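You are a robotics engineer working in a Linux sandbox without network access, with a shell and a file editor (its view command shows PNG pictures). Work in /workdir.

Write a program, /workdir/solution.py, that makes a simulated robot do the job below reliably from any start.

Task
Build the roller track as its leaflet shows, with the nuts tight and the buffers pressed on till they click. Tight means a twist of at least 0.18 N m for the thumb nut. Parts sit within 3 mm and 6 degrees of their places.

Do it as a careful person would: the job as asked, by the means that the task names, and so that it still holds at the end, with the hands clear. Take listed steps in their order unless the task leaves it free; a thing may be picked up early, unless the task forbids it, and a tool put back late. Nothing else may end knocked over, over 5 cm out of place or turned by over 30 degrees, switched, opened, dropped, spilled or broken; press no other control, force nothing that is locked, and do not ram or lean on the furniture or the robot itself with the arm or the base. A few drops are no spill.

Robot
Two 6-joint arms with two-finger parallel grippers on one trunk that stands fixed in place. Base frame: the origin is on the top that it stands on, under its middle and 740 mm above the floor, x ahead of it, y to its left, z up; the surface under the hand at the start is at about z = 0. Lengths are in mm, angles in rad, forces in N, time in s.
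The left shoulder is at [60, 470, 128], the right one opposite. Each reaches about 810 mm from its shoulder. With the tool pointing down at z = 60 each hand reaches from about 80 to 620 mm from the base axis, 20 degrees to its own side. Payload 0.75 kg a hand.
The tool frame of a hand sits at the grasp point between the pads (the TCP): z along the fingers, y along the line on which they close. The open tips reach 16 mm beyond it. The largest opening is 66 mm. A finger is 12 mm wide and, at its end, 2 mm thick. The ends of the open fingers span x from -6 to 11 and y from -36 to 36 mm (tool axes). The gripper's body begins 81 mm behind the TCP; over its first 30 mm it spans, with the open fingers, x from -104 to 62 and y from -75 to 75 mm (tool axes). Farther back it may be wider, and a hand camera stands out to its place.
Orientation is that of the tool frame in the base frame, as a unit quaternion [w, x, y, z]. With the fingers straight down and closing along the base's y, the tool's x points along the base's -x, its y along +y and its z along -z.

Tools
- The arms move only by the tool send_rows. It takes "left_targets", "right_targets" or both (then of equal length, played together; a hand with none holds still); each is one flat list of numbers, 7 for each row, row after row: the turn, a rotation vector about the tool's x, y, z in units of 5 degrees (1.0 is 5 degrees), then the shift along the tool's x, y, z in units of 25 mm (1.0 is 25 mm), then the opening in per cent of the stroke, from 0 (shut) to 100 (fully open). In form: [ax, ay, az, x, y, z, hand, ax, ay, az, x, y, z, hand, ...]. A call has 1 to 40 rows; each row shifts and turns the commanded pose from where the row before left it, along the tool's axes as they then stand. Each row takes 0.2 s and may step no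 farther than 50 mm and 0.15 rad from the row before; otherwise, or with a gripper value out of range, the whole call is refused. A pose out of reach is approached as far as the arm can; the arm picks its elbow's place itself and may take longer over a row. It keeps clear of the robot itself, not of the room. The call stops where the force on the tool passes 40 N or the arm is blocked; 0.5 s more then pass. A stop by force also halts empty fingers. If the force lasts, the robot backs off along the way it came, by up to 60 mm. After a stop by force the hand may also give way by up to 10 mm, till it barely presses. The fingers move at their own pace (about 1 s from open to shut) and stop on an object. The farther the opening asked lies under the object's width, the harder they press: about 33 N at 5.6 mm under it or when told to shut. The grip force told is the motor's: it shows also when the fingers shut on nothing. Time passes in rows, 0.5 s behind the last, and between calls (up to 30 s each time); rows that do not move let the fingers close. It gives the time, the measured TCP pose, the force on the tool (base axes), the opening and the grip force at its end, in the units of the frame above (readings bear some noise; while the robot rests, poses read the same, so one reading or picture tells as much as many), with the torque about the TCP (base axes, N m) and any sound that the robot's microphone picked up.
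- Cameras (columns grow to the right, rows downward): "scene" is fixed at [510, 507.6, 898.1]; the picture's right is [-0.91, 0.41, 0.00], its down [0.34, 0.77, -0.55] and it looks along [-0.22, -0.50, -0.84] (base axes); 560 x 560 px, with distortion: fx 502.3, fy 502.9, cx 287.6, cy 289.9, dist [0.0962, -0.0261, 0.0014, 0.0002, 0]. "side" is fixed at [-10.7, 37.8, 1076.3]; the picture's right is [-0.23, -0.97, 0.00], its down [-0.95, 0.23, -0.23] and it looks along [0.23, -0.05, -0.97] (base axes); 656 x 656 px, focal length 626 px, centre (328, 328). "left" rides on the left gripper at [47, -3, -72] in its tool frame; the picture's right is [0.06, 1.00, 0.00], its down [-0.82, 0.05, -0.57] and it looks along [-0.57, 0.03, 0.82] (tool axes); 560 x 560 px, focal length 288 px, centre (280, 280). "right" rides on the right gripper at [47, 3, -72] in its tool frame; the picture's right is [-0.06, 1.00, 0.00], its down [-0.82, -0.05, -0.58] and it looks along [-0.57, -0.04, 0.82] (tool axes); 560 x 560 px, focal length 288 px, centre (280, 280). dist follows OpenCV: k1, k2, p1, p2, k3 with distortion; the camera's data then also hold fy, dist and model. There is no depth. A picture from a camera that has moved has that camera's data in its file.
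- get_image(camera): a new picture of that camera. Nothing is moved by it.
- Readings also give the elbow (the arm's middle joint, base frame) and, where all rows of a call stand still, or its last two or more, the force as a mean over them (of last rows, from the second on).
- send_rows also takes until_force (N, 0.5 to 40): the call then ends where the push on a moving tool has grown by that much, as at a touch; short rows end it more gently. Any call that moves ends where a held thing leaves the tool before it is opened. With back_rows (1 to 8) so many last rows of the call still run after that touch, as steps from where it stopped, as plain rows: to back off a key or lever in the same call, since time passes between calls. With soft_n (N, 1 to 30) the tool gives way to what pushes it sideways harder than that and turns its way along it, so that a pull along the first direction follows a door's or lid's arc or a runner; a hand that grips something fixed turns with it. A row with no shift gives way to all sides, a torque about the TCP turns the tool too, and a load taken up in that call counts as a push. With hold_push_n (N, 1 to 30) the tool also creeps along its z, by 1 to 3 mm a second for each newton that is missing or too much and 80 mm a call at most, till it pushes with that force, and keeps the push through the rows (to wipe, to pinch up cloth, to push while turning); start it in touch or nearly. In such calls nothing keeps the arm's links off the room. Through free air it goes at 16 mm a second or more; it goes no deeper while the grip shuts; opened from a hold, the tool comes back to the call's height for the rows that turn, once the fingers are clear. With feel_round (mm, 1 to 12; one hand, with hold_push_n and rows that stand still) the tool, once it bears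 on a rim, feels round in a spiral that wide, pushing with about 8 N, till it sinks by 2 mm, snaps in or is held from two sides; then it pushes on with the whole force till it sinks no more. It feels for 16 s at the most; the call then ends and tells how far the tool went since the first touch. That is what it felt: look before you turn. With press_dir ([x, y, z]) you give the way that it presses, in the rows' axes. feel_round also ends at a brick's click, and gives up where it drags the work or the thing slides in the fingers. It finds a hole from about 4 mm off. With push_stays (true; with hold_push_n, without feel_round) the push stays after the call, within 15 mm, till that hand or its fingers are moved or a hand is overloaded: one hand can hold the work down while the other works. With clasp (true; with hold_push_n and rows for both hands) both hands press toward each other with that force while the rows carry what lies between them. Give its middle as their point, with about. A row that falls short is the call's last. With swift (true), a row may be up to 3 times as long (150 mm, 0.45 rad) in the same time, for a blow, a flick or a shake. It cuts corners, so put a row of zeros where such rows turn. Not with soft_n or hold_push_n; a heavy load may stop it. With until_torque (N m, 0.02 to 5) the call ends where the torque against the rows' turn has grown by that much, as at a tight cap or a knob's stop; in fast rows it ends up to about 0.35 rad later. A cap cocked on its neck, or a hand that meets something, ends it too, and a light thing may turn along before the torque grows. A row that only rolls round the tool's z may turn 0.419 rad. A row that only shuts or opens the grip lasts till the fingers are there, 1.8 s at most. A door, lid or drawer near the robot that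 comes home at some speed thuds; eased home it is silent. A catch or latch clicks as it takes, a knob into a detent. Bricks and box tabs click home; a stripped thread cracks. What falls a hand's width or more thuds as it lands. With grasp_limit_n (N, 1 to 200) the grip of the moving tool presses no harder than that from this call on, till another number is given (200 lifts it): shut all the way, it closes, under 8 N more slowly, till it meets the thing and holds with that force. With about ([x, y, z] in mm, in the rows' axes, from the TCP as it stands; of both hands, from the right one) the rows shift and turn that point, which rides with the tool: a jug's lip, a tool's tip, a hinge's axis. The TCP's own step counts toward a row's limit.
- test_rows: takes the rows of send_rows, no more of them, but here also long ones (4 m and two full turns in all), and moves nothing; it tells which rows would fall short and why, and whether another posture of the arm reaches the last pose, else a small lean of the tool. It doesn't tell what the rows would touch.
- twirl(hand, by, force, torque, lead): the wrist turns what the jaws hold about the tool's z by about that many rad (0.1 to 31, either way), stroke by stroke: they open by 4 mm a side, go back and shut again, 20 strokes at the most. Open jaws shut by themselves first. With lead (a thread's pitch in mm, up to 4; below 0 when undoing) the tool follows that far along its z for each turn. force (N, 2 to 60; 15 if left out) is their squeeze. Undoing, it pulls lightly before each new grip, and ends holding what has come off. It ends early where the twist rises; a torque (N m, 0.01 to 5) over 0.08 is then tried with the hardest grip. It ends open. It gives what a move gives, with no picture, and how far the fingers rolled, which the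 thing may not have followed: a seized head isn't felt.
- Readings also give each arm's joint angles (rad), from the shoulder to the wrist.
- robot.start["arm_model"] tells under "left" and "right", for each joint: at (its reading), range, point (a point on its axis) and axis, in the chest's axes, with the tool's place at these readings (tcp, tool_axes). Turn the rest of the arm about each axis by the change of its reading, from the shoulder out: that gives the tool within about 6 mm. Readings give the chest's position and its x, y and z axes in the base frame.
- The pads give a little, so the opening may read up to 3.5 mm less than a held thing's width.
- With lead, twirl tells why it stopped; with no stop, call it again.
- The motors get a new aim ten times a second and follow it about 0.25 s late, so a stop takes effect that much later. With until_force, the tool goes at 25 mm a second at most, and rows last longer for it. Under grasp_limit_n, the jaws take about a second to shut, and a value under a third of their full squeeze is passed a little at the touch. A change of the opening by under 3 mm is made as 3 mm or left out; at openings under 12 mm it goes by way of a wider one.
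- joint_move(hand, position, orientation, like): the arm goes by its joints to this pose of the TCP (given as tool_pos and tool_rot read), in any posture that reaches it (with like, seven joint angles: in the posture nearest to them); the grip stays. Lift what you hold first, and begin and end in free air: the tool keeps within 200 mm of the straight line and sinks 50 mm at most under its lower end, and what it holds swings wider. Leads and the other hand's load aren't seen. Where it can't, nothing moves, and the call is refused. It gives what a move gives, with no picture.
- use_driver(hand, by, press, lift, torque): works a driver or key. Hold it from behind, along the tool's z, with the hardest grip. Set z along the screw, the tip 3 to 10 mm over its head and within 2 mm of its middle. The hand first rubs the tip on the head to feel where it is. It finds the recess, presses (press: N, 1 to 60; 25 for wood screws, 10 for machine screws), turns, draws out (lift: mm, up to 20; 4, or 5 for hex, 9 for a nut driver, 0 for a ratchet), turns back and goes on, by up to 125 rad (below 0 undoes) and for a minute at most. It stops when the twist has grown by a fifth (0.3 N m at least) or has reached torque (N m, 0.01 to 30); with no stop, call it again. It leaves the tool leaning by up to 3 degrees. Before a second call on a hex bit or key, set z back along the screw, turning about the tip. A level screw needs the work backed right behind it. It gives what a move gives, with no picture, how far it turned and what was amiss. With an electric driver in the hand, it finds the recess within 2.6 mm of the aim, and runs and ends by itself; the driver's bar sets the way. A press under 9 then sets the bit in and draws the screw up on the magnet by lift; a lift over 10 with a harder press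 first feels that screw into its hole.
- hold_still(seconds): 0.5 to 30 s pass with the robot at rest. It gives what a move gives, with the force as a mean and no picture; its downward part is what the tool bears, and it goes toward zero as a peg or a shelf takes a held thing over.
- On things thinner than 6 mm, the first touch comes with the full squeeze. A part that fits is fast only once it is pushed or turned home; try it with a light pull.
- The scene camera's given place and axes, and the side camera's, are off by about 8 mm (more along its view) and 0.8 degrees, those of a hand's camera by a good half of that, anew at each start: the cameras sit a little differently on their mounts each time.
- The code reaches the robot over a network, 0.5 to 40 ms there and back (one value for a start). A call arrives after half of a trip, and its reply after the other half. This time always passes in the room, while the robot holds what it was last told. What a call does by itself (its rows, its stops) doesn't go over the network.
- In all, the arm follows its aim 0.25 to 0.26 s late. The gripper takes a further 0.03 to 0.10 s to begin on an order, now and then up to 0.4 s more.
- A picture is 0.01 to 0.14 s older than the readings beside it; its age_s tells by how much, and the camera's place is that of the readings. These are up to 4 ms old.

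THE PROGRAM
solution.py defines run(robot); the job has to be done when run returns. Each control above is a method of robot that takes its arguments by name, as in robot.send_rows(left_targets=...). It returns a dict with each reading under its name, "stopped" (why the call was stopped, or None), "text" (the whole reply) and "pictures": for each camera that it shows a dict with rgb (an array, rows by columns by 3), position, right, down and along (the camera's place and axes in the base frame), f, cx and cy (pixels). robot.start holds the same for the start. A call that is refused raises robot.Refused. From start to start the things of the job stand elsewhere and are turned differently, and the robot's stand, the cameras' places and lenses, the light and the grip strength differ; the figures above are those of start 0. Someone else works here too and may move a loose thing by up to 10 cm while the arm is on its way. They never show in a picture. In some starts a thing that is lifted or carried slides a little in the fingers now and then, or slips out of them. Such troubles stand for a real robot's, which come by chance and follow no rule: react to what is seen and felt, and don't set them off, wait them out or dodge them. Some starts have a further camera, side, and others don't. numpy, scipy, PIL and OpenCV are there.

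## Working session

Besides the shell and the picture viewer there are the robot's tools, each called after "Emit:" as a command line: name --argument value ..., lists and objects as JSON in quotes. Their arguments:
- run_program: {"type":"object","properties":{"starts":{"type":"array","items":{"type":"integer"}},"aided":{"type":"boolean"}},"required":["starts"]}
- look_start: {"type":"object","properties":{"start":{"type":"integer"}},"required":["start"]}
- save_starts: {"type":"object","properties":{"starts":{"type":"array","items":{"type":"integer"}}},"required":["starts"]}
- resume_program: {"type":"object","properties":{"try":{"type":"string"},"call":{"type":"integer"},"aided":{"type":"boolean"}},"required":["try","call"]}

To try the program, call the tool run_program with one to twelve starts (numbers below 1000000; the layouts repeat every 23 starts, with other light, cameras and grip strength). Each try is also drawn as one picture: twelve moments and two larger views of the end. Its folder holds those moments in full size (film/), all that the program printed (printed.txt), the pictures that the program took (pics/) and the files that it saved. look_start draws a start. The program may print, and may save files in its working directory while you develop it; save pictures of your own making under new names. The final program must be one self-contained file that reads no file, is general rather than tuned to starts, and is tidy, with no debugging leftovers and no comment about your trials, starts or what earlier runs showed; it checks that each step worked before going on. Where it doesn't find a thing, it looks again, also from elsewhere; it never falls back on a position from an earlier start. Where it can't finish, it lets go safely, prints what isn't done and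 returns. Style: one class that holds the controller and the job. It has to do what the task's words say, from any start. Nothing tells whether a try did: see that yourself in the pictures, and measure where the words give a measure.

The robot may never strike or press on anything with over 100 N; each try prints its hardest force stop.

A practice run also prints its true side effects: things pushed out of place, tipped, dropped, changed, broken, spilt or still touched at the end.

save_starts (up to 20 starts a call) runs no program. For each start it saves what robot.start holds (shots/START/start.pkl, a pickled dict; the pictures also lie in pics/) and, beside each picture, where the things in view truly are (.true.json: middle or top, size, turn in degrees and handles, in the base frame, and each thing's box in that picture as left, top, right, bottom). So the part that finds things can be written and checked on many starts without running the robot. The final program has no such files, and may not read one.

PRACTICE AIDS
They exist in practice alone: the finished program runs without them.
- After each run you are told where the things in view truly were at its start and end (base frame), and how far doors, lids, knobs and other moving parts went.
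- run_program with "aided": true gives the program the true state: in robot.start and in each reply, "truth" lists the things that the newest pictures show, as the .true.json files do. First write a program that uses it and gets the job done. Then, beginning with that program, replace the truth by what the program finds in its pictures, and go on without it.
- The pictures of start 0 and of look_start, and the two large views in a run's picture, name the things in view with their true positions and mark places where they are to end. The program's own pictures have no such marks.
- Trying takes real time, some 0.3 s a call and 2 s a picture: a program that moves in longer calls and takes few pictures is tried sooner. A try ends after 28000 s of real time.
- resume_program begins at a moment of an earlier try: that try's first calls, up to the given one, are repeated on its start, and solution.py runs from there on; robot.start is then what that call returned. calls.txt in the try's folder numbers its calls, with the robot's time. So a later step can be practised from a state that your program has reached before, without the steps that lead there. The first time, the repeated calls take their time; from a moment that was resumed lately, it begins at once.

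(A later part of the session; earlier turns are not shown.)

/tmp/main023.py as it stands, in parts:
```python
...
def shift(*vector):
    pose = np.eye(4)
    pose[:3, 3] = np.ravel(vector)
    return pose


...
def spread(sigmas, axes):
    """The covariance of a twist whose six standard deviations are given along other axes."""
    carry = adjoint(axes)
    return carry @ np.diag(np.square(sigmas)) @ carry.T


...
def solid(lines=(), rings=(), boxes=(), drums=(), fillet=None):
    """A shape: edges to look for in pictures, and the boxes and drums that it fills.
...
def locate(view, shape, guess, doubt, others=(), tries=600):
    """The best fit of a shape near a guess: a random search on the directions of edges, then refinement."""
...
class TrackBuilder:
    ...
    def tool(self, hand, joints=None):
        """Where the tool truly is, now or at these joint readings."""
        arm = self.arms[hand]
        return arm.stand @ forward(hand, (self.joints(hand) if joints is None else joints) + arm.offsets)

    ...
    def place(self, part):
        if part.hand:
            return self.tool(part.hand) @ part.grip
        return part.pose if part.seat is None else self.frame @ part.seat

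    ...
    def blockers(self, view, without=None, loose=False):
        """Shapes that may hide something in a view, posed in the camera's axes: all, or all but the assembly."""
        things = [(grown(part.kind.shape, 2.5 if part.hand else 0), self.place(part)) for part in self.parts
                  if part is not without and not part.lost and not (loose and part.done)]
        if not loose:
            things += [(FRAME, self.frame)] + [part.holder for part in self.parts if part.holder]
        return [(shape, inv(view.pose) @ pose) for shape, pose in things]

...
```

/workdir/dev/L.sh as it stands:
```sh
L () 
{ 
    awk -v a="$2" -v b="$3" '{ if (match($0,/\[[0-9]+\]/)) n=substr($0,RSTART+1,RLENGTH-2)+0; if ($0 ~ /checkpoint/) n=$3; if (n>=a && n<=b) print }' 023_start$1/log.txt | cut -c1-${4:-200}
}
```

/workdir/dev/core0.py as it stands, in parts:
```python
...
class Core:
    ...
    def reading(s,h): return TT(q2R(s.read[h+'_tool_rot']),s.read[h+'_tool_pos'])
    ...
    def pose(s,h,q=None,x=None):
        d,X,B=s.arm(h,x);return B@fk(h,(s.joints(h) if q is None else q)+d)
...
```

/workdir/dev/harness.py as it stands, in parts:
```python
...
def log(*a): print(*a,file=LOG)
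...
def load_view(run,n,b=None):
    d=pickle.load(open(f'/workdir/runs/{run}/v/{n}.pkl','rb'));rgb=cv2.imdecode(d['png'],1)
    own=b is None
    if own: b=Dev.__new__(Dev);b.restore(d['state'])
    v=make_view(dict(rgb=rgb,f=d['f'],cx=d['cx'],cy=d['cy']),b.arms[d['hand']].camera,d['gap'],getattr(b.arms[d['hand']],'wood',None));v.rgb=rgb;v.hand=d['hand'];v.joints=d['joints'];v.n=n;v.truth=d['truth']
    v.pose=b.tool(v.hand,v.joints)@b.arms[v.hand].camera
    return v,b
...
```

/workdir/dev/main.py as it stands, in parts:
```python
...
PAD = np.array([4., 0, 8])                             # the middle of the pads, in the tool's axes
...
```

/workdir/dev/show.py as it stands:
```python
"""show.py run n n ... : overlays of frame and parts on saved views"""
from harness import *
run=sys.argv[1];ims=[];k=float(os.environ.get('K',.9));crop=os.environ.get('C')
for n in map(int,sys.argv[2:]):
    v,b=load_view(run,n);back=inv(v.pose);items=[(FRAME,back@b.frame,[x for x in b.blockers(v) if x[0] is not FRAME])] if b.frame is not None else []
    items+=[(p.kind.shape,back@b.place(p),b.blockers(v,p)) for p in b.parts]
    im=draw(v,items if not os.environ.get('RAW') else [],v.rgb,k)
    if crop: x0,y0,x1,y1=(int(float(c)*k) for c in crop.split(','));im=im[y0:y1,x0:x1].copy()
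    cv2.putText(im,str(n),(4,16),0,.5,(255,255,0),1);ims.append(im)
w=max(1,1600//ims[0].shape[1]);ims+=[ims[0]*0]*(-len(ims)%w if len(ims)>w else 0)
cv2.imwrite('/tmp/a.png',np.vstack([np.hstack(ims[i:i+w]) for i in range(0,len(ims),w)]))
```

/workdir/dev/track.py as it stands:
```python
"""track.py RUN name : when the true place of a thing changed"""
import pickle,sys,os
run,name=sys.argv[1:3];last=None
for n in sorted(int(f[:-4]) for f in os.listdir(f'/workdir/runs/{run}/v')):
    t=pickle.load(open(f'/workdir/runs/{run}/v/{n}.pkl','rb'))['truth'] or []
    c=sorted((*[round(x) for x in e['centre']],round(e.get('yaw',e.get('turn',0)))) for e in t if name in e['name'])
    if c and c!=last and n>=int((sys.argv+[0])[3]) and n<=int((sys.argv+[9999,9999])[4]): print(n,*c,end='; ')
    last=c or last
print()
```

View /tmp/a.png

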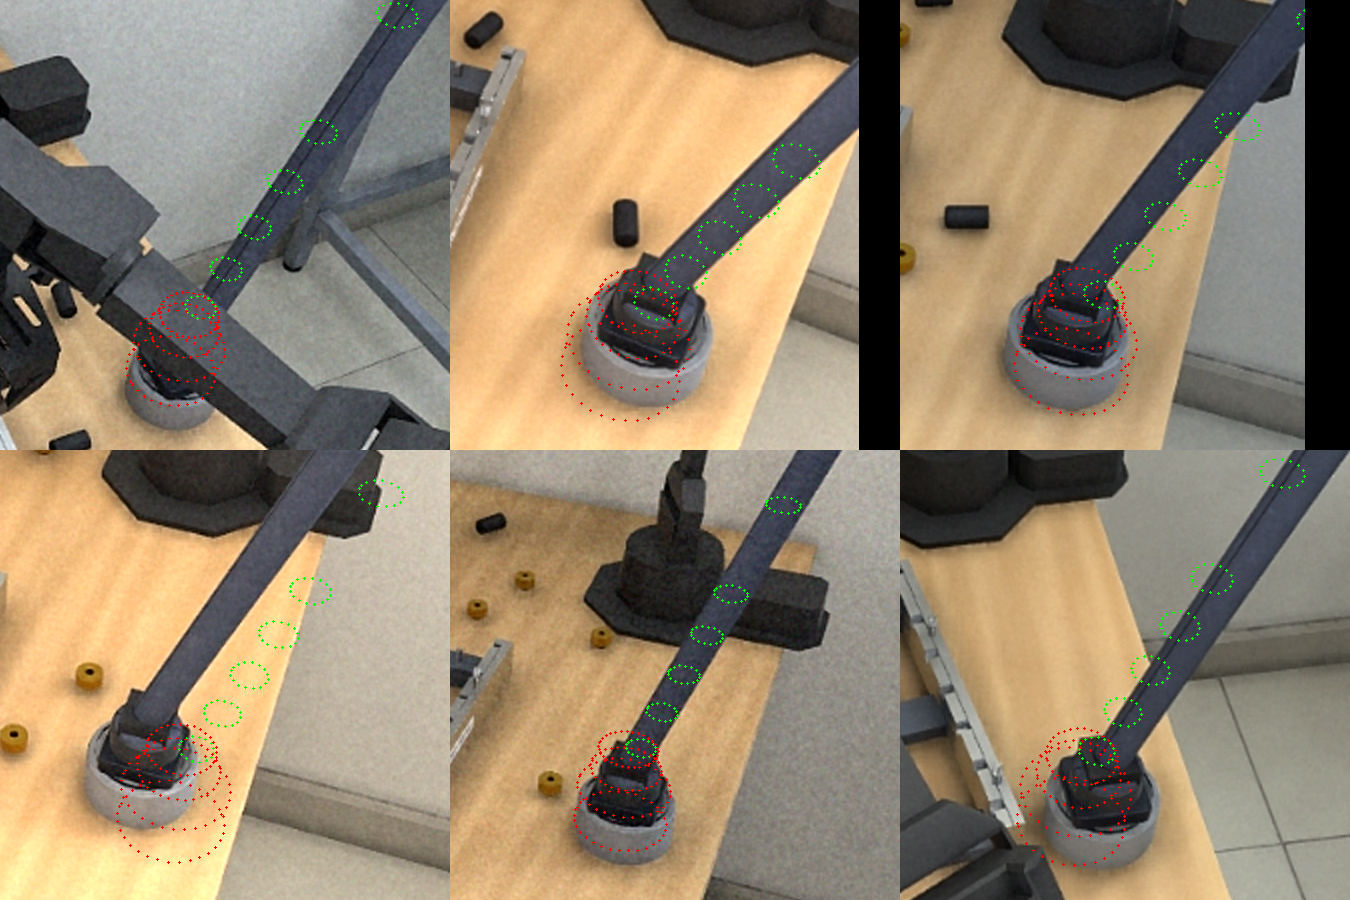

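```bash
cd /workdir/runs; . ../dev/L.sh; n=$(grep -m1 "checkpoint.*buffer" 023_start61/log.txt | cut -d' ' -f3); L 61 $((n-5)) $((n+175)) 190 | grep -v "settle [12]x" | sed 's/; the commanded pose is now the measured one//; s/(the readings are from after the stop)//' | head -90
```

```text
    [405] part 0.98/57 True d [-0.1 -1.5  0.6  0.  -0.  -0.3]
    [407] part 0.99/58 True d [ 0.3 -0.2  0.4  0.  -0.  -0.1]
== checkpoint 407 t=536.7 real=663 cpu=89 buffer
  plan buffer at [ 451. -489.   12.] right cost 6.9 tilt 52 direct
    [409] part 0.98/58 True d [ 0.  -0.4  0.4  0.  -0.   0.3]
    [412] part 0.98/59 True d [-0.6 -0.1 -0.7 -0.1  0.  -0.1]
    [415] settle 3x miss [-0.1 -0.4  1.2] rot [ 0.2 -0.  -0.2] F [0.8, -0.3, 3.1]
    [420] grip 0.94/36 d [ 0.9  0.2 -4.9  0.1  3.7  0.1] w 17.0 in frame [135.4 -23.7  91. ]
    [420] frame 0.89/170 d [-0.5 -0.1 -0.1  0.1 -0.2 -0.2]
    [422] grip 0.94/35 d [ 0.1  0.  -0.1  0.   0.   0. ] w 17.0 in frame [131.  -32.2  76.1]
    [422] frame 0.86/122 d [-0.5 -0.9  0.1  0.1 -0.   0.2]
    [430] settle 8x miss [ 0.5 -2.8 -3.3] rot [ 0.4 -0.6  0.2] F [-4.1, 1.6, 26.1]
  [431] send_rows {} STOPPED stopped in row 2 (right hand): the force on the tool passed its limit at 40 N  
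  !! mishap [431] RuntimeError: the right arm was stopped: stopped in row 2 (right hand): the force on the tool passed its limit at 40 N ; the commanded
== checkpoint 431 t=578.8 real=750 cpu=107 buffer
  plan buffer at [ 175. -261.   72.] right cost 2.4 tilt 48 direct
    [433] grip 0.88/39 d [ 1.4  0.  -1.4  0.6 -4.7  0.7] w 16.8 in frame [131.7 -27.   90.7]
    [433] frame 0.89/182 d [ 0.9  1.  -0.2 -0.   0.  -0.1]
    [436] grip 0.88/39 d [-0.   0.  -0.1  0.   0.1  0. ] w 16.8 in frame [131.5 -32.2  75.5]
    [436] frame 0.88/144 d [-0.1 -0.1  0.8  0.   0.1 -0. ]
    [444] settle 8x miss [ 2.4 -1.3 -2.9] rot [ 0.2 -0.6  0. ] F [0.1, 0.6, 22.3]
  [445] send_rows {} STOPPED stopped in row 2 (right hand): the force on the tool passed its limit at 41 N  
  !! mishap [445] RuntimeError: the right arm was stopped: stopped in row 2 (right hand): the force on the tool passed its limit at 41 N ; the commanded
== checkpoint 445 t=594.3 real=779 cpu=110 buffer
  plan buffer at [ 174. -264.   74.] right cost 4.4 tilt 53 direct
    [447] grip 0.84/40 d [ 0.2 -0.   0.1  0.3 -2.2  0.5] w 16.8 in frame [131.5 -28.9  83.1]
    [447] frame 0.88/144 d [-0.3 -0.  -0.4 -0.1 -0.1 -0.1]
    [450] grip 0.85/40 d [ 0.1 -0.   0.2 -0.4 -1.4 -0.5] w 16.8 in frame [131.4 -32.   74.6]
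    [450] frame 0.92/132 d [-0.3 -1.  -0.   0.   0.   0.2]
    [458] settle 8x miss [ 0.7 -2.9 -2.2] rot [ 0.8 -1.  -0.6] F [-4.1, 5.8, 19.5]
  [459] send_rows {} STOPPED stopped in row 2 (right hand): the force on the tool passed its limit at 42 N  
  !! mishap [459] RuntimeError: the right arm was stopped: stopped in row 2 (right hand): the force on the tool passed its limit at 42 N ; the commanded
== checkpoint 459 t=616.0 real=823 cpu=119 buffer
  plan buffer at [ 175. -262.   71.] right cost 6.4 tilt 56 direct
    [461] grip 0.73/38 d [ 2.3  0.1 -2.2  0.  -3.  -0. ] w 16.8 in frame [132.5 -30.6  84.7]
    [461] frame 0.90/141 d [-0.2  0.7  0.2  0.   0.  -0. ]
    [464] grip 0.74/39 d [ 0.   0.  -0.  -0.  -0.5 -0. ] w 16.8 in frame [131.7 -31.2  75.9]
    [464] frame 0.93/139 d [ 0.2 -0.4 -0.3 -0.1 -0.  -0.2]
    [472] settle 8x miss [ 0.8 -1.8 -2.5] rot [ 0.5 -0.8 -0. ] F [-2.9, -0.2, 22.4]
    [474] grip 0.79/43 d [  0.8  -0.1   1.3   0.3 -10.4   0.5] w 17.2 in frame [125.7 -34.7  69.7]
    [474] frame 0.93/143 d [-0.4 -0.3 -0.1 -0.   0.1  0.2]
  !! mishap [474] RuntimeError: the buffer or the frame has shifted ['mount:1681', 'advance:1662', 'set_in:1494', 'sense_held:1470']
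== checkpoint 474 t=635.1 real=867 cpu=129 buffer
  plan buffer at [ 172. -260.   70.] right cost 10.3 tilt 70 via [375.  30.  11.]
    [477] grip 0.65/43 d [ 1.7 -0.4  0.   0.2 -7.1  0.5] w 19.6 in frame [-128.8  214.4   51.5]
    [480] lower False F [-0.7, -1.0, 8.5] h 5.7
    [480] home False F [-0.7, -1.0, 8.5] h 5.7
    [484] part 0.97/58 True d [ 1.3  3.7 -4.2 -0.4  0.3  1.9]
== checkpoint 484 t=660.8 real=926 cpu=139 buffer
  plan buffer at [377.  35.  12.] right cost 5.2 tilt 52 direct
    [487] part 0.97/58 True d [-0.2 -0.6 -0.5 -0.1  0.1 -0.1]
    [490] part 0.95/58 True d [-0.   0.3 -0.8 -0.2  0.1 -0.1]
    [494] settle 4x miss [-0.3 -0.4  1.3] rot [-0.2 -0.5  0.4] F [-0.7, -1.6, 0.7]
    [499] grip 0.92/39 d [ 0.2  0.1 -1.6  0.5  1.2  0.6] w 17.5 in frame [129.8 -26.6  90.1]
    [499] frame 0.90/201 d [ 0.8 -0.3  0.6 -0.   0.  -0.1]
    [502] grip 0.95/38 d [ 0.   0.  -0.2 -0.   0.  -0. ] w 17.5 in frame [131.6 -32.8  75.6]
    [502] frame 0.88/160 d [ 0.6  1.2 -0.2  0.2 -0.1  0.1]
    [505] settle 3x miss [ 0.1 -0.2  0.3] rot [ 0.2 -0.2 -0. ] F [-0.1, -0.3, 1.6]
    [507] grip 0.93/38 d [ 0.3 -0.  -0.8  0.  -1.5  0.1] w 19.8 in frame [131.3 -31.1  62.3]
    [507] frame 0.86/154 d [-0.4  0.4 -0.7  0.1 -0.   0. ]
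  [510] send_rows {}   ['heard: snap']
    [510] lower True F [8.6, -3.8, 16.6] h 4.6
    [510] press True F [8.6, -3.8, 16.6] h 4.6
    [510] home True F [8.6, -3.8, 16.6] h 4.6
    [514] frame 0.86/283 d [ 0.  -0.4  0.9 -0.2  0.1 -0. ]
    [517] part 0.98/51 True d [-0.6  0.5 -0.3 -0.   0.  -0.2]
    [519] part 0.96/52 True d [ 0.5 -0.7  0.3 -0.   0.   0.3]
  !! mishap [519] RuntimeError: the right arm has no clear way ['mount:1681', 'advance:1656', 'find_hole:1235', 'glance:1171', 'travel:954', 'route:948']
    [523] part 0.98/50 True d [-0.3  0.4 -0.2 -0.   0.   0.1]
    [525] part 0.96/52 True d [ 0.3 -0.2  0.5 -0.   0.  -0.1]
  !! mishap [525] RuntimeError: the right arm has no clear way ['mount:1681', 'advance:1656', 'find_hole:1235', 'glance:1171', 'travel:954', 'route:948']
  [528] send_rows {}   ["right hand out of reach, approached as far as the arm can: row 26 (row 26: the arm would meet the robot's body; short by 4.0 mm and 0.07 rad)"]
  !! mishap [528] RuntimeError: the right arm was stopped: out of reach ['mount:1681', 'advance:1656', 'find_hole:1235', 'glance:1171', 'travel:956', 'send:846']
    [532] part 0.98/51 True d [-0.7  0.6 -0.4  0.  -0.  -0.6]
    [534] part 0.97/52 True d [ 0.5 -0.2  0.2 -0.   0.   0.4]
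  !! mishap [534] RuntimeError: the right arm has no clear way ['mount:1681', 'advance:1656', 'find_hole:1235', 'glance:1171', 'travel:954', 'route:948']
  [536] send_rows {}   ["right hand out of reach, approached as far as the arm can: row 26 (row 26: the arm would meet the robot's body; short by 3.0 mm and 0.052 rad)"]
  !! mishap [536] RuntimeError: the right arm was stopped: out of reach ['mount:1681', 'advance:1656', 'find_hole:1235', 'glance:1171', 'travel:956', 'send:846']
    [540] part 0.98/51 True d [ 0.1  0.7 -0.6 -0.   0.   0.4]
    [542] part 0.96/52 True d [-0.1 -0.9  0.3 -0.   0.  -0.3]
  !! mishap [542] RuntimeError: the right arm has no clear way ['mount:1681', 'advance:1656', 'find_hole:1235', 'glance:1171', 'travel:954', 'route:948']
    [546] part 0.98/51 True d [-0.7 -0.   0.2  0.  -0.  -0.8]
    [548] part 0.96/52 True d [ 0.7 -0.3  0.3 -0.   0.   0.7]
  !! mishap [548] RuntimeError: the right arm has no clear way ['mount:1681', 'advance:1656', 'find_hole:1235', 'glance:1171', 'travel:954', 'route:948']
    [551] part 0.98/50 True d [-0.5  0.6 -0.3  0.  -0.  -0.2]
    [553] part 0.97/52 True d [ 0.5 -0.5  0.1 -0.   0.   0.2]
  !! mishap [553] RuntimeError: the right arm has no clear way ['mount:1681', 'advance:1656', 'find_hole:1235', 'glance:1171', 'travel:954', 'route:948']
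    [557] part 0.99/51 True d [-0.7  0.8 -0.3  0.  -0.   0.3]
    [559] part 0.95/52 True d [ 0.8 -0.8  0.3 -0.   0.  -0.1]
  !! mishap [559] RuntimeError: the right arm has no clear way ['mount:1681', 'advance:1656', 'find_hole:1235', 'glance:1171', 'travel:954', 'route:948']
```

```bash
cd /workdir/dev; export OMP_NUM_THREADS=1; python track.py 023_start61 buffer 405 510; K=0.95 python show.py 023_start61 420 422 433 517 519 502
```

```text
420 (182, -569, 11, -93) (183, -266, 85, -31); 422 (173, -262, 69, -30) (182, -569, 11, -93); 433 (177, -264, 84, 16) (182, -569, 11, -93); 436 (172, -265, 69, 15) (182, -569, 11, -93); 447 (176, -262, 78, -29) (182, -569, 11, -93); 450 (173, -262, 69, -29) (182, -569, 11, -93); 461 (173, -262, 78, -29) (182, -569, 11, -93); 464 (173, -261, 70, -28) (182, -569, 11, -93); 474 (169, -257, 66, -29) (182, -569, 11, -93); 477 (182, -569, 11, -93) (379, 32, 48, -172); 484 (182, -569, 11, -93) (379, 35, 11, 145); 499 (178, -261, 87, 4) (182, -569, 11, -93); 502 (172, -265, 73, 4) (182, -569, 11, -93); 507 (174, -265, 59, 4) (182, -569, 11, -93); 
```

View /tmp/a.png

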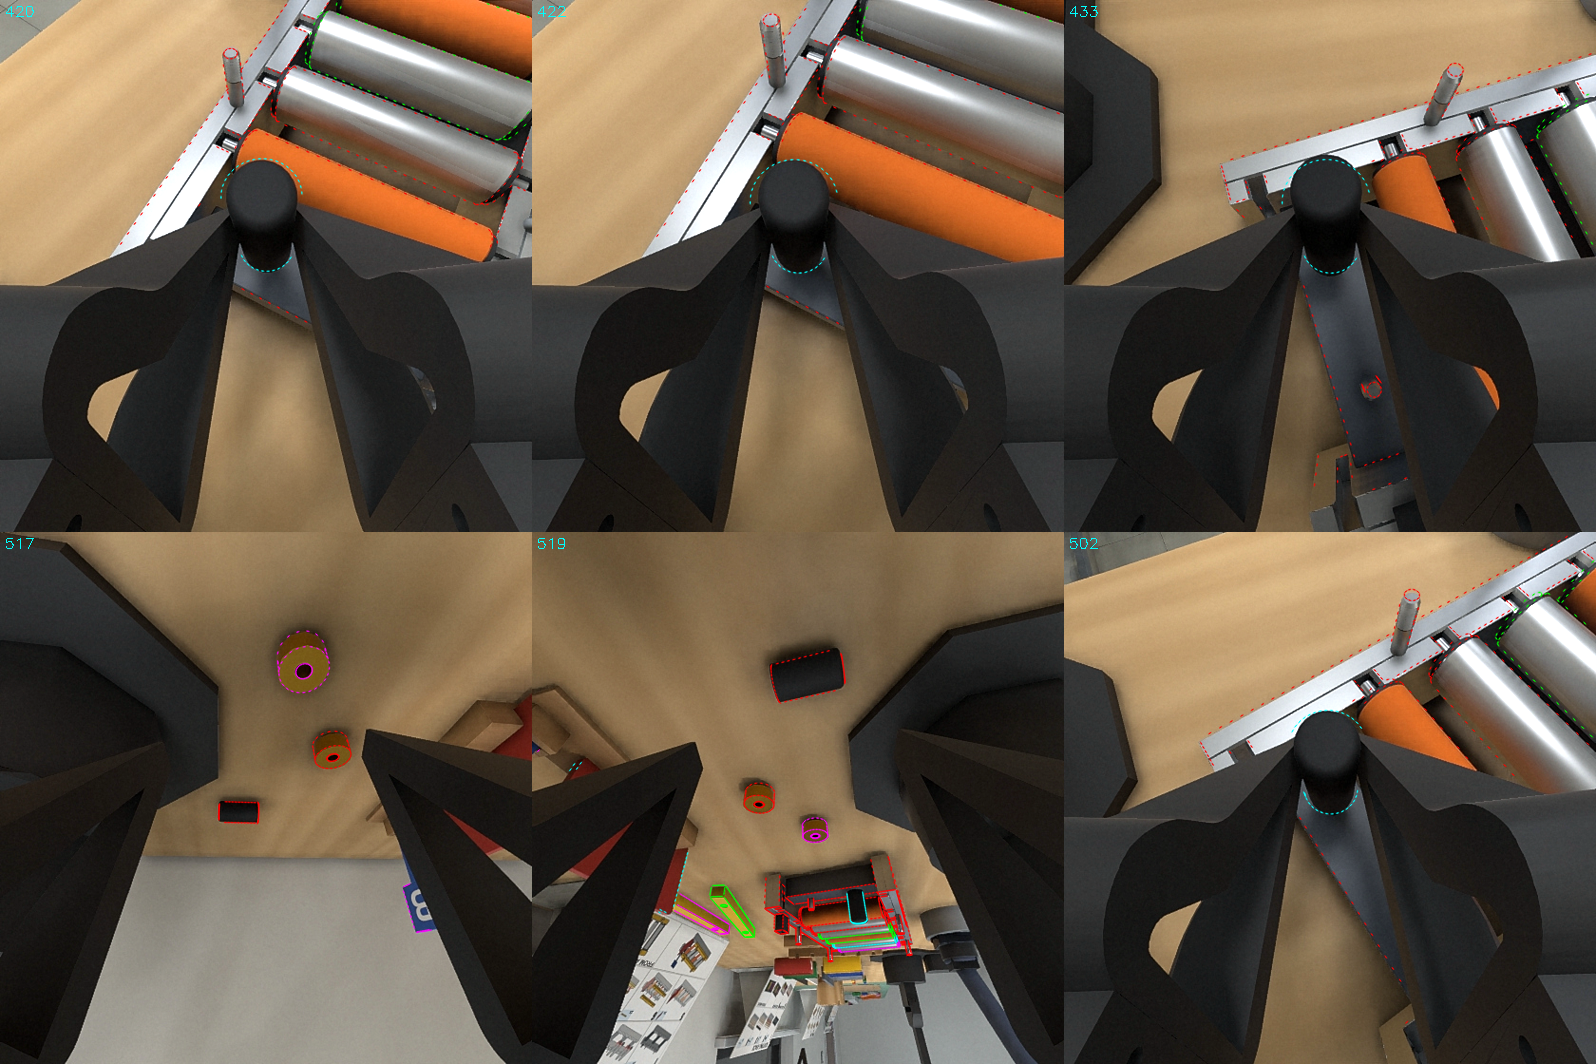

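```bash
cd /workdir/dev; export OMP_NUM_THREADS=1; cat > t45.py <<'E'
from harness import *
import re
data=[]
for run in sorted(glob.glob('../runs/023_*'))+['../runs/021_start37','../runs/021_start39','../runs/021_start42','../runs/021_start44']:
    run=run.split('/')[-1];seen=0
    L=open(f'../runs/{run}/log.txt').read().split('== checkpoint')
    for blk in L:
        if 'plan buffer' not in blk: continue
        m=re.findall(r'\[(\d+)\] grip',blk)[:1]
        for n in map(int,m):
            v,b=load_view(run,n);p=[p for p in b.parts if p.hand and p.name=='buffer']
            t=[e for e in v.truth or [] if 'buffer' in e['name']]
            if not p or not t: continue
            p=p[0];t=min(t,key=lambda e:norm(e['centre']-b.place(p)[:3,3]))
            if norm(t['centre']-b.place(p)[:3,3])<20: data.append((run,n,v,b,p,t['centre'][2]))
print(len(data))
def fit(v,b,p,a,c,off=1.3):
    w=b.reading[p.hand+'_grip_width'];s=min(1,(w+off)/22)
    seen=inv(b.arms[p.hand].camera);S=np.diag([1,s,1,1]);own=np.diag([1+a*(1-s),1+a*(1-s),1+c*(1-s),1])
    g=p.grip
    # scale in the part's axes: across by a (the y scale is undone), along by c
    M=seen@np.diag([1,s/(1+a*(1-s)),1,1])
    sh=solid(rings=[(2,-19.9*own[2,2]*Z,10.7*own[0,0],32)],drums=[(2,-1.7*own[2,2]*Z,10.7*own[0,0],18.2*own[2,2],10),(2,0*Z,7.3*own[0,0],19.9*own[2,2],0)],fillet=(16.5*own[2,2],7.3*own[0,0],3.4*own[0,0],40))
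    doubt=spread([1.2,.2,1.2,.004,.025,.004],inv(g)@shift(PAD))
    f=locate(v,sh,M@g,9*doubt,b.blockers(v,p),300)
    return f.score,(b.tool(p.hand)@inv(M)@f.pose)[2,3],(inv(M)@f.pose@inv(g)@shift(PAD))[:3,3]-PAD
print('prior dz',np.round([b.place(p)[2,3]-z for _,_,v,b,p,z in data],0))
print('w',[b.reading[p.hand+'_grip_width'] for _,_,v,b,p,z in data])
for a,c in ((0,0),(.3,.3),(.5,0),(0,.5),(.5,.5),(.7,0),(.25,0),(.35,.15)):
    r=[fit(v,b,p,a,c) for _,_,v,b,p,z in data];dz=np.array([x[1]-d[5] for x,d in zip(r,data)])
    print(a,c,'score %.3f'%np.mean([x[0] for x in r]),'dz med %.2f sd %.2f'%(np.median(dz),dz.std()),'shift',np.median([x[2] for x in r],0).round(1),np.std([x[2] for x in r],0).round(1))
E
python t45.py
```

```text
43
prior dz [-0. -1.  1.  1.  4.  2.  3.  0.  1.  3.  3.  0.  1.  5.  6.  4.  5.  1.  2.  1. -1.  2.  4.  4.  0.  0.  1.  0.  1.  1.  2. -0.  1.  1.  1.  2. -0.  1.  2.  2.  0.  1.  0.]
w [18.2, 17.9, 18.7, 18.7, 17.8, 18.2, 17.9, 19.1, 18.4, 18.7, 18.7, 18.7, 17.0, 16.8, 16.8, 16.8, 19.6, 17.5, 18.2, 17.0, 17.9, 17.1, 17.1, 16.9, 17.6, 18.2, 17.6, 17.1, 17.7, 18.5, 18.5, 18.5, 18.9, 18.8, 18.5, 18.2, 18.7, 18.7, 18.7, 18.5, 18.5, 18.5, 18.5]
0 0 score 0.916 dz med 1.50 sd 1.81 shift [ 0.1  0.  -0.2] [0.6 0.1 1.1]
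0.3 0.3 score 0.866 dz med 0.92 sd 2.36 shift [-0.6  0.   0.8] [0.9 0.2 2.1]
0.5 0 score 0.878 dz med 0.83 sd 2.30 shift [-0.2  0.   0.3] [0.8 0.2 1.7]
0 0.5 score 0.864 dz med 1.11 sd 2.26 shift [-1.  -0.   0.9] [1.  0.2 2.3]
0.5 0.5 score 0.820 dz med 0.72 sd 2.76 shift [-1.2 -0.   1.3] [1.1 0.3 2.9]
0.7 0 score 0.854 dz med 0.78 sd 2.47 shift [-0.4  0.   0.5] [0.8 0.2 2. ]
0.25 0 score 0.897 dz med 1.46 sd 2.00 shift [0. 0. 0.] [0.6 0.2 1.3]
0.35 0.15 score 0.876 dz med 1.00 sd 2.24 shift [-0.5  0.   0.7] [0.8 0.2 1.8]
```

```bash
cd /workdir/dev; export OMP_NUM_THREADS=1; python - <<'E'
s=open('t45.py').read();s=s[:s.index("print('prior dz'")]+'''
W=np.array([b.reading[p.hand+'_grip_width'] for _,_,v,b,p,z in data]);o=np.argsort(W)
offs=np.arange(0,4.1,.5);R=np.array([[fit(v,b,p,0,0,off)[:2] for off in offs] for _,_,v,b,p,z in data]);Zs=np.array([d[5] for d in data])
for k in o: print(data[k][0][4:],data[k][1],W[k],'tilt %.0f'%(np.arccos(-data[k][4].grip[2,2]*.9999)/DEG),(R[k,:,0]*100).round().astype(int),(R[k,:,1]-Zs[k]).round().astype(int))
'''
open('t46.py','w').write(s)
E
python t46.py
```

```text
43
start61 461 16.8 tilt 56 [59 67 72 83 89 94 88 78 57] [9 7 6 5 3 2 1 0 6]
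start61 433 16.8 tilt 48 [75 73 86 89 94 93 90 83 73] [ 8 10  8  6  4  2  0 -1 -2]
start61 447 16.8 tilt 53 [63 71 77 87 94 95 91 83 72] [11 10  7  5  3  2  0 -1  2]
start63 415 16.9 tilt 69 [65 64 70 76 86 96 94 81 73] [4 5 4 3 2 1 0 1 3]
start62 333 17.0 tilt 105 [69 78 77 79 86 97 98 90 83] [2 1 1 1 2 1 1 1 1]
start61 420 17.0 tilt 52 [78 88 92 94 96 96 93 89 82] [10  8  6  4  2  1 -1 -3 -5]
start63 376 17.1 tilt 56 [63 77 84 93 96 96 91 81 77] [7 7 6 4 2 1 0 1 0]
start63 362 17.1 tilt 60 [72 71 81 90 94 95 93 86 77] [ 3  6  5  4  2  1  0 -2 -3]
start68 298 17.1 tilt 60 [80 82 82 84 91 96 95 87 82] [0 0 0 0 0 0 0 0 0]
start61 499 17.5 tilt 53 [79 84 86 92 92 89 84 77 63] [ 7  5  3  2  0 -2 -4 -5 -3]
start63 488 17.6 tilt 60 [65 84 87 90 91 87 81 72 63] [ 2  5  4  2  0 -1 -2 -3 -2]
start63 435 17.6 tilt 60 [79 84 80 92 98 95 86 76 75] [ 0  0  0  0  0  0  0  0 -2]
start68 367 17.7 tilt 45 [84 87 94 94 94 90 85 77 69] [ 6  5  3  2  1 -1 -2 -2 -1]
start51 300 17.8 tilt 37 [90 94 96 96 95 93 88 81 70] [7 6 5 3 2 1 0 0 3]
start56 301 17.9 tilt 60 [79 83 83 88 88 87 83 77 71] [ 5  4  3  1  0  0 -2 -2 -3]
start46 314 17.9 tilt 60 [76 83 94 97 90 82 81 76 72] [-1 -1 -1 -1 -1  0 -1  0  0]
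start62 352 17.9 tilt 60 [74 72 84 91 93 87 80 80 78] [-1 -1  0  0  0  0  0  0  0]
start46 283 18.2 tilt 59 [81 88 87 87 85 81 72 64 63] [ 3  3  1 -1 -3 -5 -5 -2 -2]
start63 464 18.2 tilt 90 [78 87 97 98 90 79 69 65 64] [1 1 1 1 1 1 1 1 1]
start62 302 18.2 tilt 45 [87 91 94 94 93 90 85 82 77] [ 5  4  2  1  0 -1 -1 -2 -2]
start51 347 18.2 tilt 38 [95 97 99 97 95 91 86 78 73] [ 4  4  2  1  0 -2 -2 -3 -3]
start39 379 18.2 tilt 53 [90 95 98 99 98 96 92 85 79] [ 8  7  5  3  1 -2 -4 -5 -6]
start57 345 18.4 tilt 60 [83 86 94 96 95 92 86 74 71] [ 7  5  3  1  0 -2 -3 -4 -2]
start37 331 18.5 tilt 90 [72 79 89 92 85 76 73 64 64] [2 2 2 1 1 1 1 1 1]
start37 350 18.5 tilt 60 [79 81 94 99 93 81 79 75 75] [0 0 0 0 0 0 0 0 0]
start44 294 18.5 tilt 60 [87 94 96 97 95 90 82 70 70] [ 7  5  3  1  0 -2 -3 -4 -4]
start44 453 18.5 tilt 61 [84 79 92 98 94 81 76 78 78] [0 0 0 0 0 0 0 0 0]
start44 415 18.5 tilt 90 [75 77 90 95 89 78 71 69 69] [1 1 1 1 1 0 1 1 1]
start44 323 18.5 tilt 105 [83 87 94 99 95 86 80 70 70] [1 1 1 0 0 0 0 0 0]
start37 308 18.5 tilt 90 [78 91 99 95 84 72 66 63 63] [1 1 1 0 0 1 0 0 0]
start39 326 18.5 tilt 120 [73 87 95 93 86 74 67 61 61] [ 2  2  1  1  0  0  0 -1 -1]
start58 263 18.7 tilt 45 [90 96 97 95 91 87 79 77 77] [ 5  4  3  1  0 -1 -2 -2 -2]
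start42 441 18.7 tilt 30 [85 92 97 97 92 85 77 74 74] [4 3 3 2 2 1 1 1 1]
start49 373 18.7 tilt 52 [59 88 90 89 87 80 81 82 82] [1 1 0 0 0 0 0 0 0]
start49 314 18.7 tilt 60 [86 90 92 92 91 87 80 75 75] [ 6  4  2  1 -1 -3 -4 -3 -3]
start58 296 18.7 tilt 52 [78 89 97 98 92 81 70 67 67] [1 1 1 0 0 0 0 0 0]
start57 386 18.7 tilt 38 [91 95 96 97 96 93 89 84 84] [ 4  4  3  2  1  0 -1 -1 -1]
start42 285 18.7 tilt 60 [78 89 98 97 85 79 79 76 76] [0 0 0 0 0 0 0 0 0]
start42 317 18.7 tilt 105 [85 93 99 96 89 83 71 68 68] [2 1 1 1 0 0 0 0 0]
start39 286 18.8 tilt 45 [89 92 97 96 94 89 83 81 81] [ 4  3  2  1  0 -1 -2 -1 -1]
start37 400 18.9 tilt 52 [76 94 93 93 95 93 89 88 88] [ 5  6  4  2  0 -2 -3 -4 -4]
start57 316 19.1 tilt 90 [77 85 91 87 76 70 70 70 70] [1 1 1 1 0 0 0 0 0]
start61 477 19.6 tilt 70 [56 55 61 67 75 85 85 85 85] [6 5 4 3 2 2 2 2 2]
```

```bash
cd /workdir/runs; . ../dev/L.sh; S(){ sed 's/; the commanded pose is now the measured one//; s/(the readings are from after the stop)//; s/RuntimeError: //'; }; for r in 63 68 46 56; do echo "=== $r"; grep -B7 "passed its limit" 023_start$r/log.txt | grep -v "frame 0\.\|  \[.*send_rows\|^--\|checkpoint" | S | sed 's/the right arm was stopped: stopped in//; s/(right hand): the force on the tool passed its limit//' | cut -c1-190; done
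```

```text
=== 63
    [357] settle 1x miss [ 0.2 -0.3 -0.1] rot [-0.2 -0.  -0.2] F [-0.4, -0.6, 1.9]
    [362] grip 0.87/39 d [ 0.3  0.4 -3.6  0.2  4.   0.4] w 17.1 in frame [134.4 -24.8  89.3]
    [364] settle 2x miss [0.8 0.4 0.8] rot [-0.2  0.1 -0.1] F [0.1, -0.7, 0.9]
    [365] grip 0.92/38 d [ 0.   0.  -0.2  0.   0.1  0. ] w 17.1 in frame [132.1 -32.7  75.3]
    [373] settle 8x miss [-0.8 -1.  -2. ] rot [ 0.6 -0.4  0.1] F [-2.3, 3.7, 16.8]
  !! mishap [374]  row 2  at 40 N  ['mount:1681', 'advance:1662', 'set_in:1493', 'move:898', 'send:846']
    [409] grip 0.70/41 d [ 0.1 -0.1 -0.4  0.   0.4  0. ] w 16.9 in frame [134.9 -32.   72. ]
    [410] settle 1x miss [ 0.4  0.8 -1.4] rot [-0.7  0.  -0.3] F [-0.1, -1.0, -2.7]
    [411] grip 0.73/41 d [-0.   0.   0.4  0.  -0.5  0.1] w 16.9 in frame [133.3 -32.4  77. ]
    [412] settle 1x miss [ 0.3 -0.3 -0.7] rot [-0.9 -0.  -0.4] F [-2.6, 0.0, 1.1]
  !! mishap [413]  row 2  at 44 N  ['mount:1681', 'advance:1662', 'set_in:1493', 'move:898', 'send:846']
    [520] settle 1x miss [-0.3 -0.4  0.5] rot [-0.1  0.3  0.2] F [-0.2, 1.6, 2.6]
    [521] grip 0.93/42 d [ 0.  -0.   0.2 -0.  -0.4 -0. ] w 20.3 in frame [132.3  32.3  75.3]
    [527] settle 6x miss [ 0.4 -0.2  1.1] rot [ 0.3 -0.2  0.2] F [-2.3, -2.7, 6.6]
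    [529] grip 0.89/43 d [-0.1 -0.1  0.5  0.  -4.1  0.1] w 20.3 in frame [132.4  31.8  62.2]
  !! mishap [532]  row 3  at 68 N  ['mount:1681', 'advance:1663', 'leave:1604', 'push_home:1524', 'lower:1515', 'move:898', 'send:846']
=== 68
    [322] settle 2x miss [ 0.9  0.4 -0.5] rot [ 0.1 -0.  -0.1] F [0.9, 0.5, 1.6]
    [323] grip 0.84/39 d [ 0.  0. -0.  0. -0. -0.] w 19.3 in frame [133.4  31.1  76.4]
    [325] settle 2x miss [-0.1  0.3  0.4] rot [ 0.2 -0.   0. ] F [1.5, 0.0, 1.1]
    [327] grip 0.82/39 d [ 0.1  0.1 -0.1 -0.   0.4  0.1] w 19.3 in frame [133.   32.   61.9]
    [329] lower True F [-3.1, -12.5, 10.7] h 4.9
  !! mishap [334]  row 5  at 40 N  ['mount:1681', 'advance:1663', 'leave:1604', 'push_home:1525', 'press_on:1539', 'move:898', 'send:846']
=== 46
    [287] settle 2x miss [0.1 0.2 1.3] rot [ 0.2 -0.1  0.3] F [-0.5, -0.6, 1.5]
    [289] grip 0.94/41 d [ 0.8 -0.1 -0.5 -0.4 -3.  -0.7] w 18.2 in frame [130.8  32.7  67.1]
    [291] grip 0.91/41 d [ 1.4  0.  -1.7 -0.1 -3.  -0.2] w 20.3 in frame [131.1  31.7  62.3]
    [292] lower True F [-2.1, -1.1, 6.0] h 3.4
  !! mishap [297]  row 5  at 42 N  ['mount:1681', 'advance:1663', 'leave:1604', 'push_home:1525', 'press_on:1539', 'move:898', 'send:846']
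=== 56
    [376] grip 0.89/41 d [-0.1  0.   0.2  0.  -0.2  0. ] w 20.3 in frame [130.7 -36.   74.5]
    [377] settle 1x miss [ 0.  -0.8 -0.4] rot [0.1 0.  0.2] F [1.4, 1.1, -0.9]
    [378] grip 0.91/41 d [-0.   0.   0.2  0.  -0.3  0. ] w 20.3 in frame [130.7 -33.4  76.2]
    [386] settle 8x miss [-0.9 -0.9 -5.1] rot [ 0.2  0.  -0.1] F [-0.5, -4.4, 29.9]
  !! mishap [387]  row 3  at 42 N  ['mount:1681', 'advance:1662', 'set_in:1493', 'move:898', 'send:846']
```

```bash
cd /workdir/runs; . ../dev/L.sh; cat >> ../dev/L.sh <<'E'
S(){ sed 's/; the commanded pose is now the measured one//; s/(the readings are from after the stop)//; s/RuntimeError: //; s/the \(right\|left\) arm was stopped: stopped in//; s/(\(right\|left\) hand): the force on the tool passed its limit//; s/ real=.*cpu=[0-9]*//; s/.mount:[0-9]*., //'; }
E
. ../dev/L.sh; echo 63; L 63 508 540 | S | grep -v "frame 0\."; echo 68; L 68 328 368 | S | grep -v "frame 0\."; echo 46;  L 46 292 305 | S| grep -v "frame 0\."; cd ../dev; python track.py 023_start68 buffer 320 370;  python track.py 023_start46 buffer 285 305; python track.py 023_start63 buffer 519 540
```

```text
63
    [513] settle 8x miss [0.2 1.  2.8] rot [-0.3  0.8  0.1] F [-3.6, -4.7, 1.1]
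    [515] grip 0.92/41 d [ 0.5  0.  -1.7  0.  -2.5  0. ] w 20.3 in frame [132.8  31.7  64.3]
    [517] grip 0.91/42 d [ 0.4  0.  -1.5  0.  -2.7  0.1] w 20.3 in frame [132.4  31.4  63.8]
    [519] grip 0.91/42 d [-0.   0.   0.4 -0.  -0.4 -0. ] w 20.3 in frame [131.   31.1  79.2]
    [520] settle 1x miss [-0.3 -0.4  0.5] rot [-0.1  0.3  0.2] F [-0.2, 1.6, 2.6]
    [521] grip 0.93/42 d [ 0.  -0.   0.2 -0.  -0.4 -0. ] w 20.3 in frame [132.3  32.3  75.3]
    [527] settle 6x miss [ 0.4 -0.2  1.1] rot [ 0.3 -0.2  0.2] F [-2.3, -2.7, 6.6]
    [529] grip 0.89/43 d [-0.1 -0.1  0.5  0.  -4.1  0.1] w 20.3 in frame [132.4  31.8  62.2]
  [530] send_rows {} STOPPED stopped in row 3  at 68 N  []
  !! mishap [532]  row 3  at 68 N ; the commanded pose is n
  [533] send_rows {}   ["right hand out of reach, approached as far as the arm can: row 2 (row 2: the arm would meet the robot's body; short by 4.0 mm and 0.0 rad)"]
    [533] SITS buffer True [ 1.4  0.4 11.8]
    [535] part 0.81/53 True d [ 0.1  1.  -7.1  0.6 -0.2 -0.1]
    [537] settle 2x miss [-1.  -0.4  1.2] rot [-0.   0.3  0.2] F [0.0, 0.8, 1.9]
    [538] part 0.76/57 True d [-0.3 -0.1 -0.8  0.2 -0.1  0. ]
    [540] settle 2x miss [-0.3 -0.  -0.3] rot [-0.  -0.1 -0.3] F [-0.1, 0.9, 2.3]
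68
    [329] lower True F [-3.1, -12.5, 10.7] h 4.9
  [332] send_rows {} STOPPED stopped in row 5  at 40 N  ['heard: s
  !! mishap [334]  row 5  at 40 N ; the commanded pose is n
    [337] part 0.99/58 True d [-0.3  0.3  0.4 -0.  -0.  -0.3]
== checkpoint 337 t=472.4 buffer
  plan buffer at [ 538. -322.   12.] right cost 5.1 tilt 60 direct
    [339] part 0.98/58 True d [-1.1  0.6  0.8 -0.  -0.  -0.1]
    [341] settle 2x miss [-0.3 -0.4  0.8] rot [-0.   0.1  0.5] F [-2.9, -1.0, 0.7]
    [342] part 0.17/57 False d [ 0.8  1.1 -0.1  0.   0.   3.2]
  !! mishap [342] the buffer isn't where it was ['advance:1659', 'pick:1428', 'grasp:1404', 'sense_part:1373']
    [348] part 0.99/59 True d [-1.1  0.5  0.   0.   0.   0. ]
    [348] part 0.60/58 False d [ 4.8 -2.1 -0.6  1.  -0.3 -0. ]
    [348] part 0.14/57 False d [ -0.7 -16.2   3.7  -0.5  -1.8   6.6]
    [350] part 0.99/58 True d [-0.2 -0.1  0.3 -0.  -0.  -0.1]
    [352] part 0.99/58 True d [ 0.1  0.9  0.3 -0.  -0.   0.4]
== checkpoint 352 t=511.8 buffer
  plan buffer at [ 595. -363.   12.] right cost 4.6 tilt 45 direct
    [354] part 0.99/59 True d [-1.1 -0.  -0.1  0.   0.  -0.2]
    [357] settle 3x miss [0.  0.4 1.9] rot [-0.2 -0.4  0. ] F [-2.2, -2.0, 1.1]
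    [358] part 0.98/57 True d [-0.1  0.2 -0.1  0.   0.1 -0. ]
    [362] settle 4x miss [0.2 0.2 1.1] rot [-0.2 -0.3 -0. ] F [-2.7, -1.4, 0.4]
    [367] grip 0.96/25 d [ 1.   0.  -0.9 -0.8  0.9 -0.8] w 17.7 in frame [131.2 -27.8  94.9]
    [368] settle 1x miss [-0.5  0.1 -1.8] rot [ 0.3 -0.4 -0.1] F [0.8, -0.2, 2.1]
46
    [292] lower True F [-2.1, -1.1, 6.0] h 3.4
  [295] send_rows {} STOPPED stopped in row 5  at 42 N  ['heard: s
  !! mishap [297]  row 5  at 42 N ; the commanded pose is n
    [301] part 0.97/72 True d [-0.6 -0.2  0.3  0.  -0.   0.3]
    [303] part 0.95/72 True d [-0.  -0.5  0.   0.  -0.  -0. ]
== checkpoint 303 t=449.0 buffer
  plan buffer at [  52. -160.   11.] right cost 7.4 tilt 60 direct
    [305] part 0.98/54 True d [ 0.2  0.4  0.1 -0.   0.  -0.1]
320 (329, -203, 73, -84) (537, -320, 11, 162); 323 (326, -203, 77, -84) (537, -320, 11, 162); 327 (327, -203, 62, -84) (537, -320, 11, 162); 337 (328, -202, 52, -84) (537, -320, 11, 162); 342 (328, -202, 52, -84) (594, -362, 11, -110); 367 (268, -201, 92, -88) (328, -202, 52, -84); 369 (264, -201, 75, -89) (328, -202, 52, -84); 
285 (49, -158, 11, 78) (312, -154, 75, -168); 289 (49, -158, 11, 78) (313, -152, 67, -169); 291 (49, -158, 11, 78) (313, -153, 60, -167); 301 (49, -158, 11, 78) (312, -153, 52, -166); 
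519 (238, -254, 52, -52) (303, -249, 75, -142); 521 (238, -254, 52, -52) (304, -250, 72, -142); 529 (238, -254, 52, -52) (303, -251, 59, -142); 535 (238, -254, 52, -52) (303, -253, 53, -139); 
```

```bash
cd /workdir/runs; . ../dev/L.sh; n=$(grep -m1 "checkpoint.*rail" 023_start63/log.txt | cut -d' ' -f3); L 63 $n $((n+75)) 230 | S | uniq | head -64
```

```text
    [584] frame 0.88/176 d [-0.2  0.6  0.1  0.1  0.1 -0.2]
    [584] part 0.91/69 True d [ 0.  -0.3 -0.1 -0.1 -0.  -0.1]
    [584] SITS stop plate True [ 0.5 -0.  -0.1]
== checkpoint 584 t=858.5 rail
  plan rail at [ 420. -194.    9.] right cost 1.2 tilt 0 direct
    [587] part 0.97/63 True d [ 0.1  0.5  0.1  0.1  0.  -0. ]
    [589] settle 2x miss [-0.6  0.8 -0.3] rot [-0.2 -0.  -0.3] F [0.5, 0.8, 2.7]
    [590] part 0.69/81 True d [-10.4   2.7  -0.3  -0.    0.3  -0.4]
  !! mishap [590] the rail lies differently than planned for ['advance:1659', 'pick:1428', 'grasp:1407']
== checkpoint 591 t=873.3 rail
  plan rail at [ 410. -190.    9.] right cost 1.2 tilt 0 direct
    [594] part 0.80/87 True d [ 0.3 -0.3  0.6  0.1 -1.1  0. ]
    [596] settle 2x miss [-0.1  0.7 -0.1] rot [ 0.1 -0.1  0.4] F [2.0, 0.9, 1.4]
    [597] part 0.73/60 True d [-0.   0.7 -0.4  0.  -0.  -0.1]
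    [599] settle 2x miss [0.2 0.1 0.7] rot [ 0.   0.4 -0.2] F [0.8, -0.3, 2.0]
    [605] grip 0.67/55 d [-0.3  0.1 -0.5  0.   0.  -0.3] w 21.2 in frame [-26.8 -54.   99.1]
    [605] frame 0.83/85 d [ 0.1 -0.  -0.5 -0.1 -0.3  0. ]
    [607] settle 2x miss [ 0.  -0.5  0.3] rot [ 0.2 -0.6 -0.5] F [0.1, -0.2, 0.3]
    [608] grip 0.65/55 d [ 0.5  0.   0.1  0.   0.2 -0. ] w 21.2 in frame [-28.5 -78.   92.7]
    [608] frame 0.77/51 d [-0.1 -0.2 -0.5 -0.1  0.1  0.1]
    [610] settle 2x miss [-0.1 -0.3  1.1] rot [ 0.  -0.3  0.2] F [0.4, 1.8, 1.3]
    [612] grip 0.65/53 d [ 7.2 -0.1 -0.  -0.  -1.9  0.2] w 21.2 in frame [-23.  -78.3  80.9]
    [612] frame 0.77/50 d [-0.4 -0.2 -0.  -0.   0.1 -0.1]
    [614] grip 0.63/50 d [ 6.3 -0.1  0.1 -0.  -5.2  0.1] w 21.2 in frame [-20.9 -78.2  76.4]
    [614] frame 0.73/45 d [ 0.3 -0.1  0.2  0.  -0.1 -0. ]
    [617] grip 0.64/50 d [-0.5 -0.   0.1  0.  -0.3 -0. ] w 21.2 in frame [-28.9 -53.2  98.7]
    [617] frame 0.85/102 d [ 0.2  0.4  0.2  0.1 -0.   0. ]
    [619] settle 2x miss [-0.3 -1.1  0.2] rot [-0.1  0.1  0. ] F [2.8, 5.7, -0.3]
    [620] grip 0.63/51 d [-0.4  0.  -0.2  0.  -0.   0. ] w 21.2 in frame [-30.  -77.7  93. ]
    [620] frame 0.82/72 d [ 0.  -0.   0.  -0.1 -0.   0. ]
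    [628] settle 8x miss [0.1 0.1 0.4] rot [-0.4  0.5 -0.1] F [2.4, 5.3, -1.1]
    [630] grip 0.64/51 d [ 0. -0.  0.  0.  0.  0.] w 21.2 in frame [-29.  -78.1  84.1]
    [630] frame 0.80/66 d [-0.1 -0.  -0.2 -0.  -0.  -0. ]
    [632] grip 0.64/51 d [ 7.1 -0.   0.8  0.1 -3.7  0. ] w 21.2 in frame [-21.8 -78.5  78.5]
    [632] frame 0.81/65 d [ 0.3 -0.   0.1  0.  -0.   0. ]
    [635] grip 0.62/50 d [ 1.4 -0.   0.9  0.  -0.1 -0. ] w 21.2 in frame [ -26.7 -102.4   93.4]
    [635] frame 0.82/128 d [-0.3 -0.   0.1 -0.   0.2  0.1]
    [638] settle 3x miss [-0.4  0.4 -0.5] rot [ 0.2  0.1 -0.2] F [-1.1, -4.9, -2.6]
    [639] grip 0.61/49 d [ 0.2  0.1 -0.4  0.  -0.1  0. ] w 21.2 in frame [-26.7 -77.6  94. ]
    [639] frame 0.82/76 d [ 0.1 -0.8 -0.3 -0.  -0.1 -0.1]
    [647] settle 8x miss [-1.  -0.4 -0.5] rot [-0.2 -0.8 -0.2] F [-0.7, -0.8, -1.0]
    [649] grip 0.64/50 d [-1.3 -0.1 -1.   0.  -4.7  0.2] w 21.2 in frame [-29.9 -77.3  78.2]
    [649] frame 0.83/63 d [-0.1  0.1  0.6  0.1 -0.   0.1]
    [651] grip 0.62/50 d [ 1.8 -0.   0.5 -0.  -0.7  0.1] w 21.2 in frame [-26.2 -78.1  80.8]
    [651] frame 0.90/75 d [ 0.1 -0.2 -1.  -0.1  0.2  0. ]
    [654] grip 0.64/50 d [-0.2  0.  -0.1  0.  -1.6 -0.1] w 21.2 in frame [ -29.  -103.    93.7]
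    [654] frame 0.86/109 d [-0.1  0.9  0.6 -0.   0.1 -0. ]
    [656] settle 2x miss [0.2 0.4 0.1] rot [-0.1 -0.2  0.1] F [-1.2, -5.1, -1.7]
    [657] grip 0.65/50 d [-0.4  0.  -0.3 -0.   0.4  0. ] w 21.2 in frame [-30.  -78.2  93.2]
    [657] frame 0.89/59 d [ 0.2  0.2 -0.6  0.  -0.1  0. ]
    [659] settle 2x miss [0.1 0.1 1.6] rot [ 0.4 -0.3 -0. ] F [-0.4, 1.8, 0.5]
```

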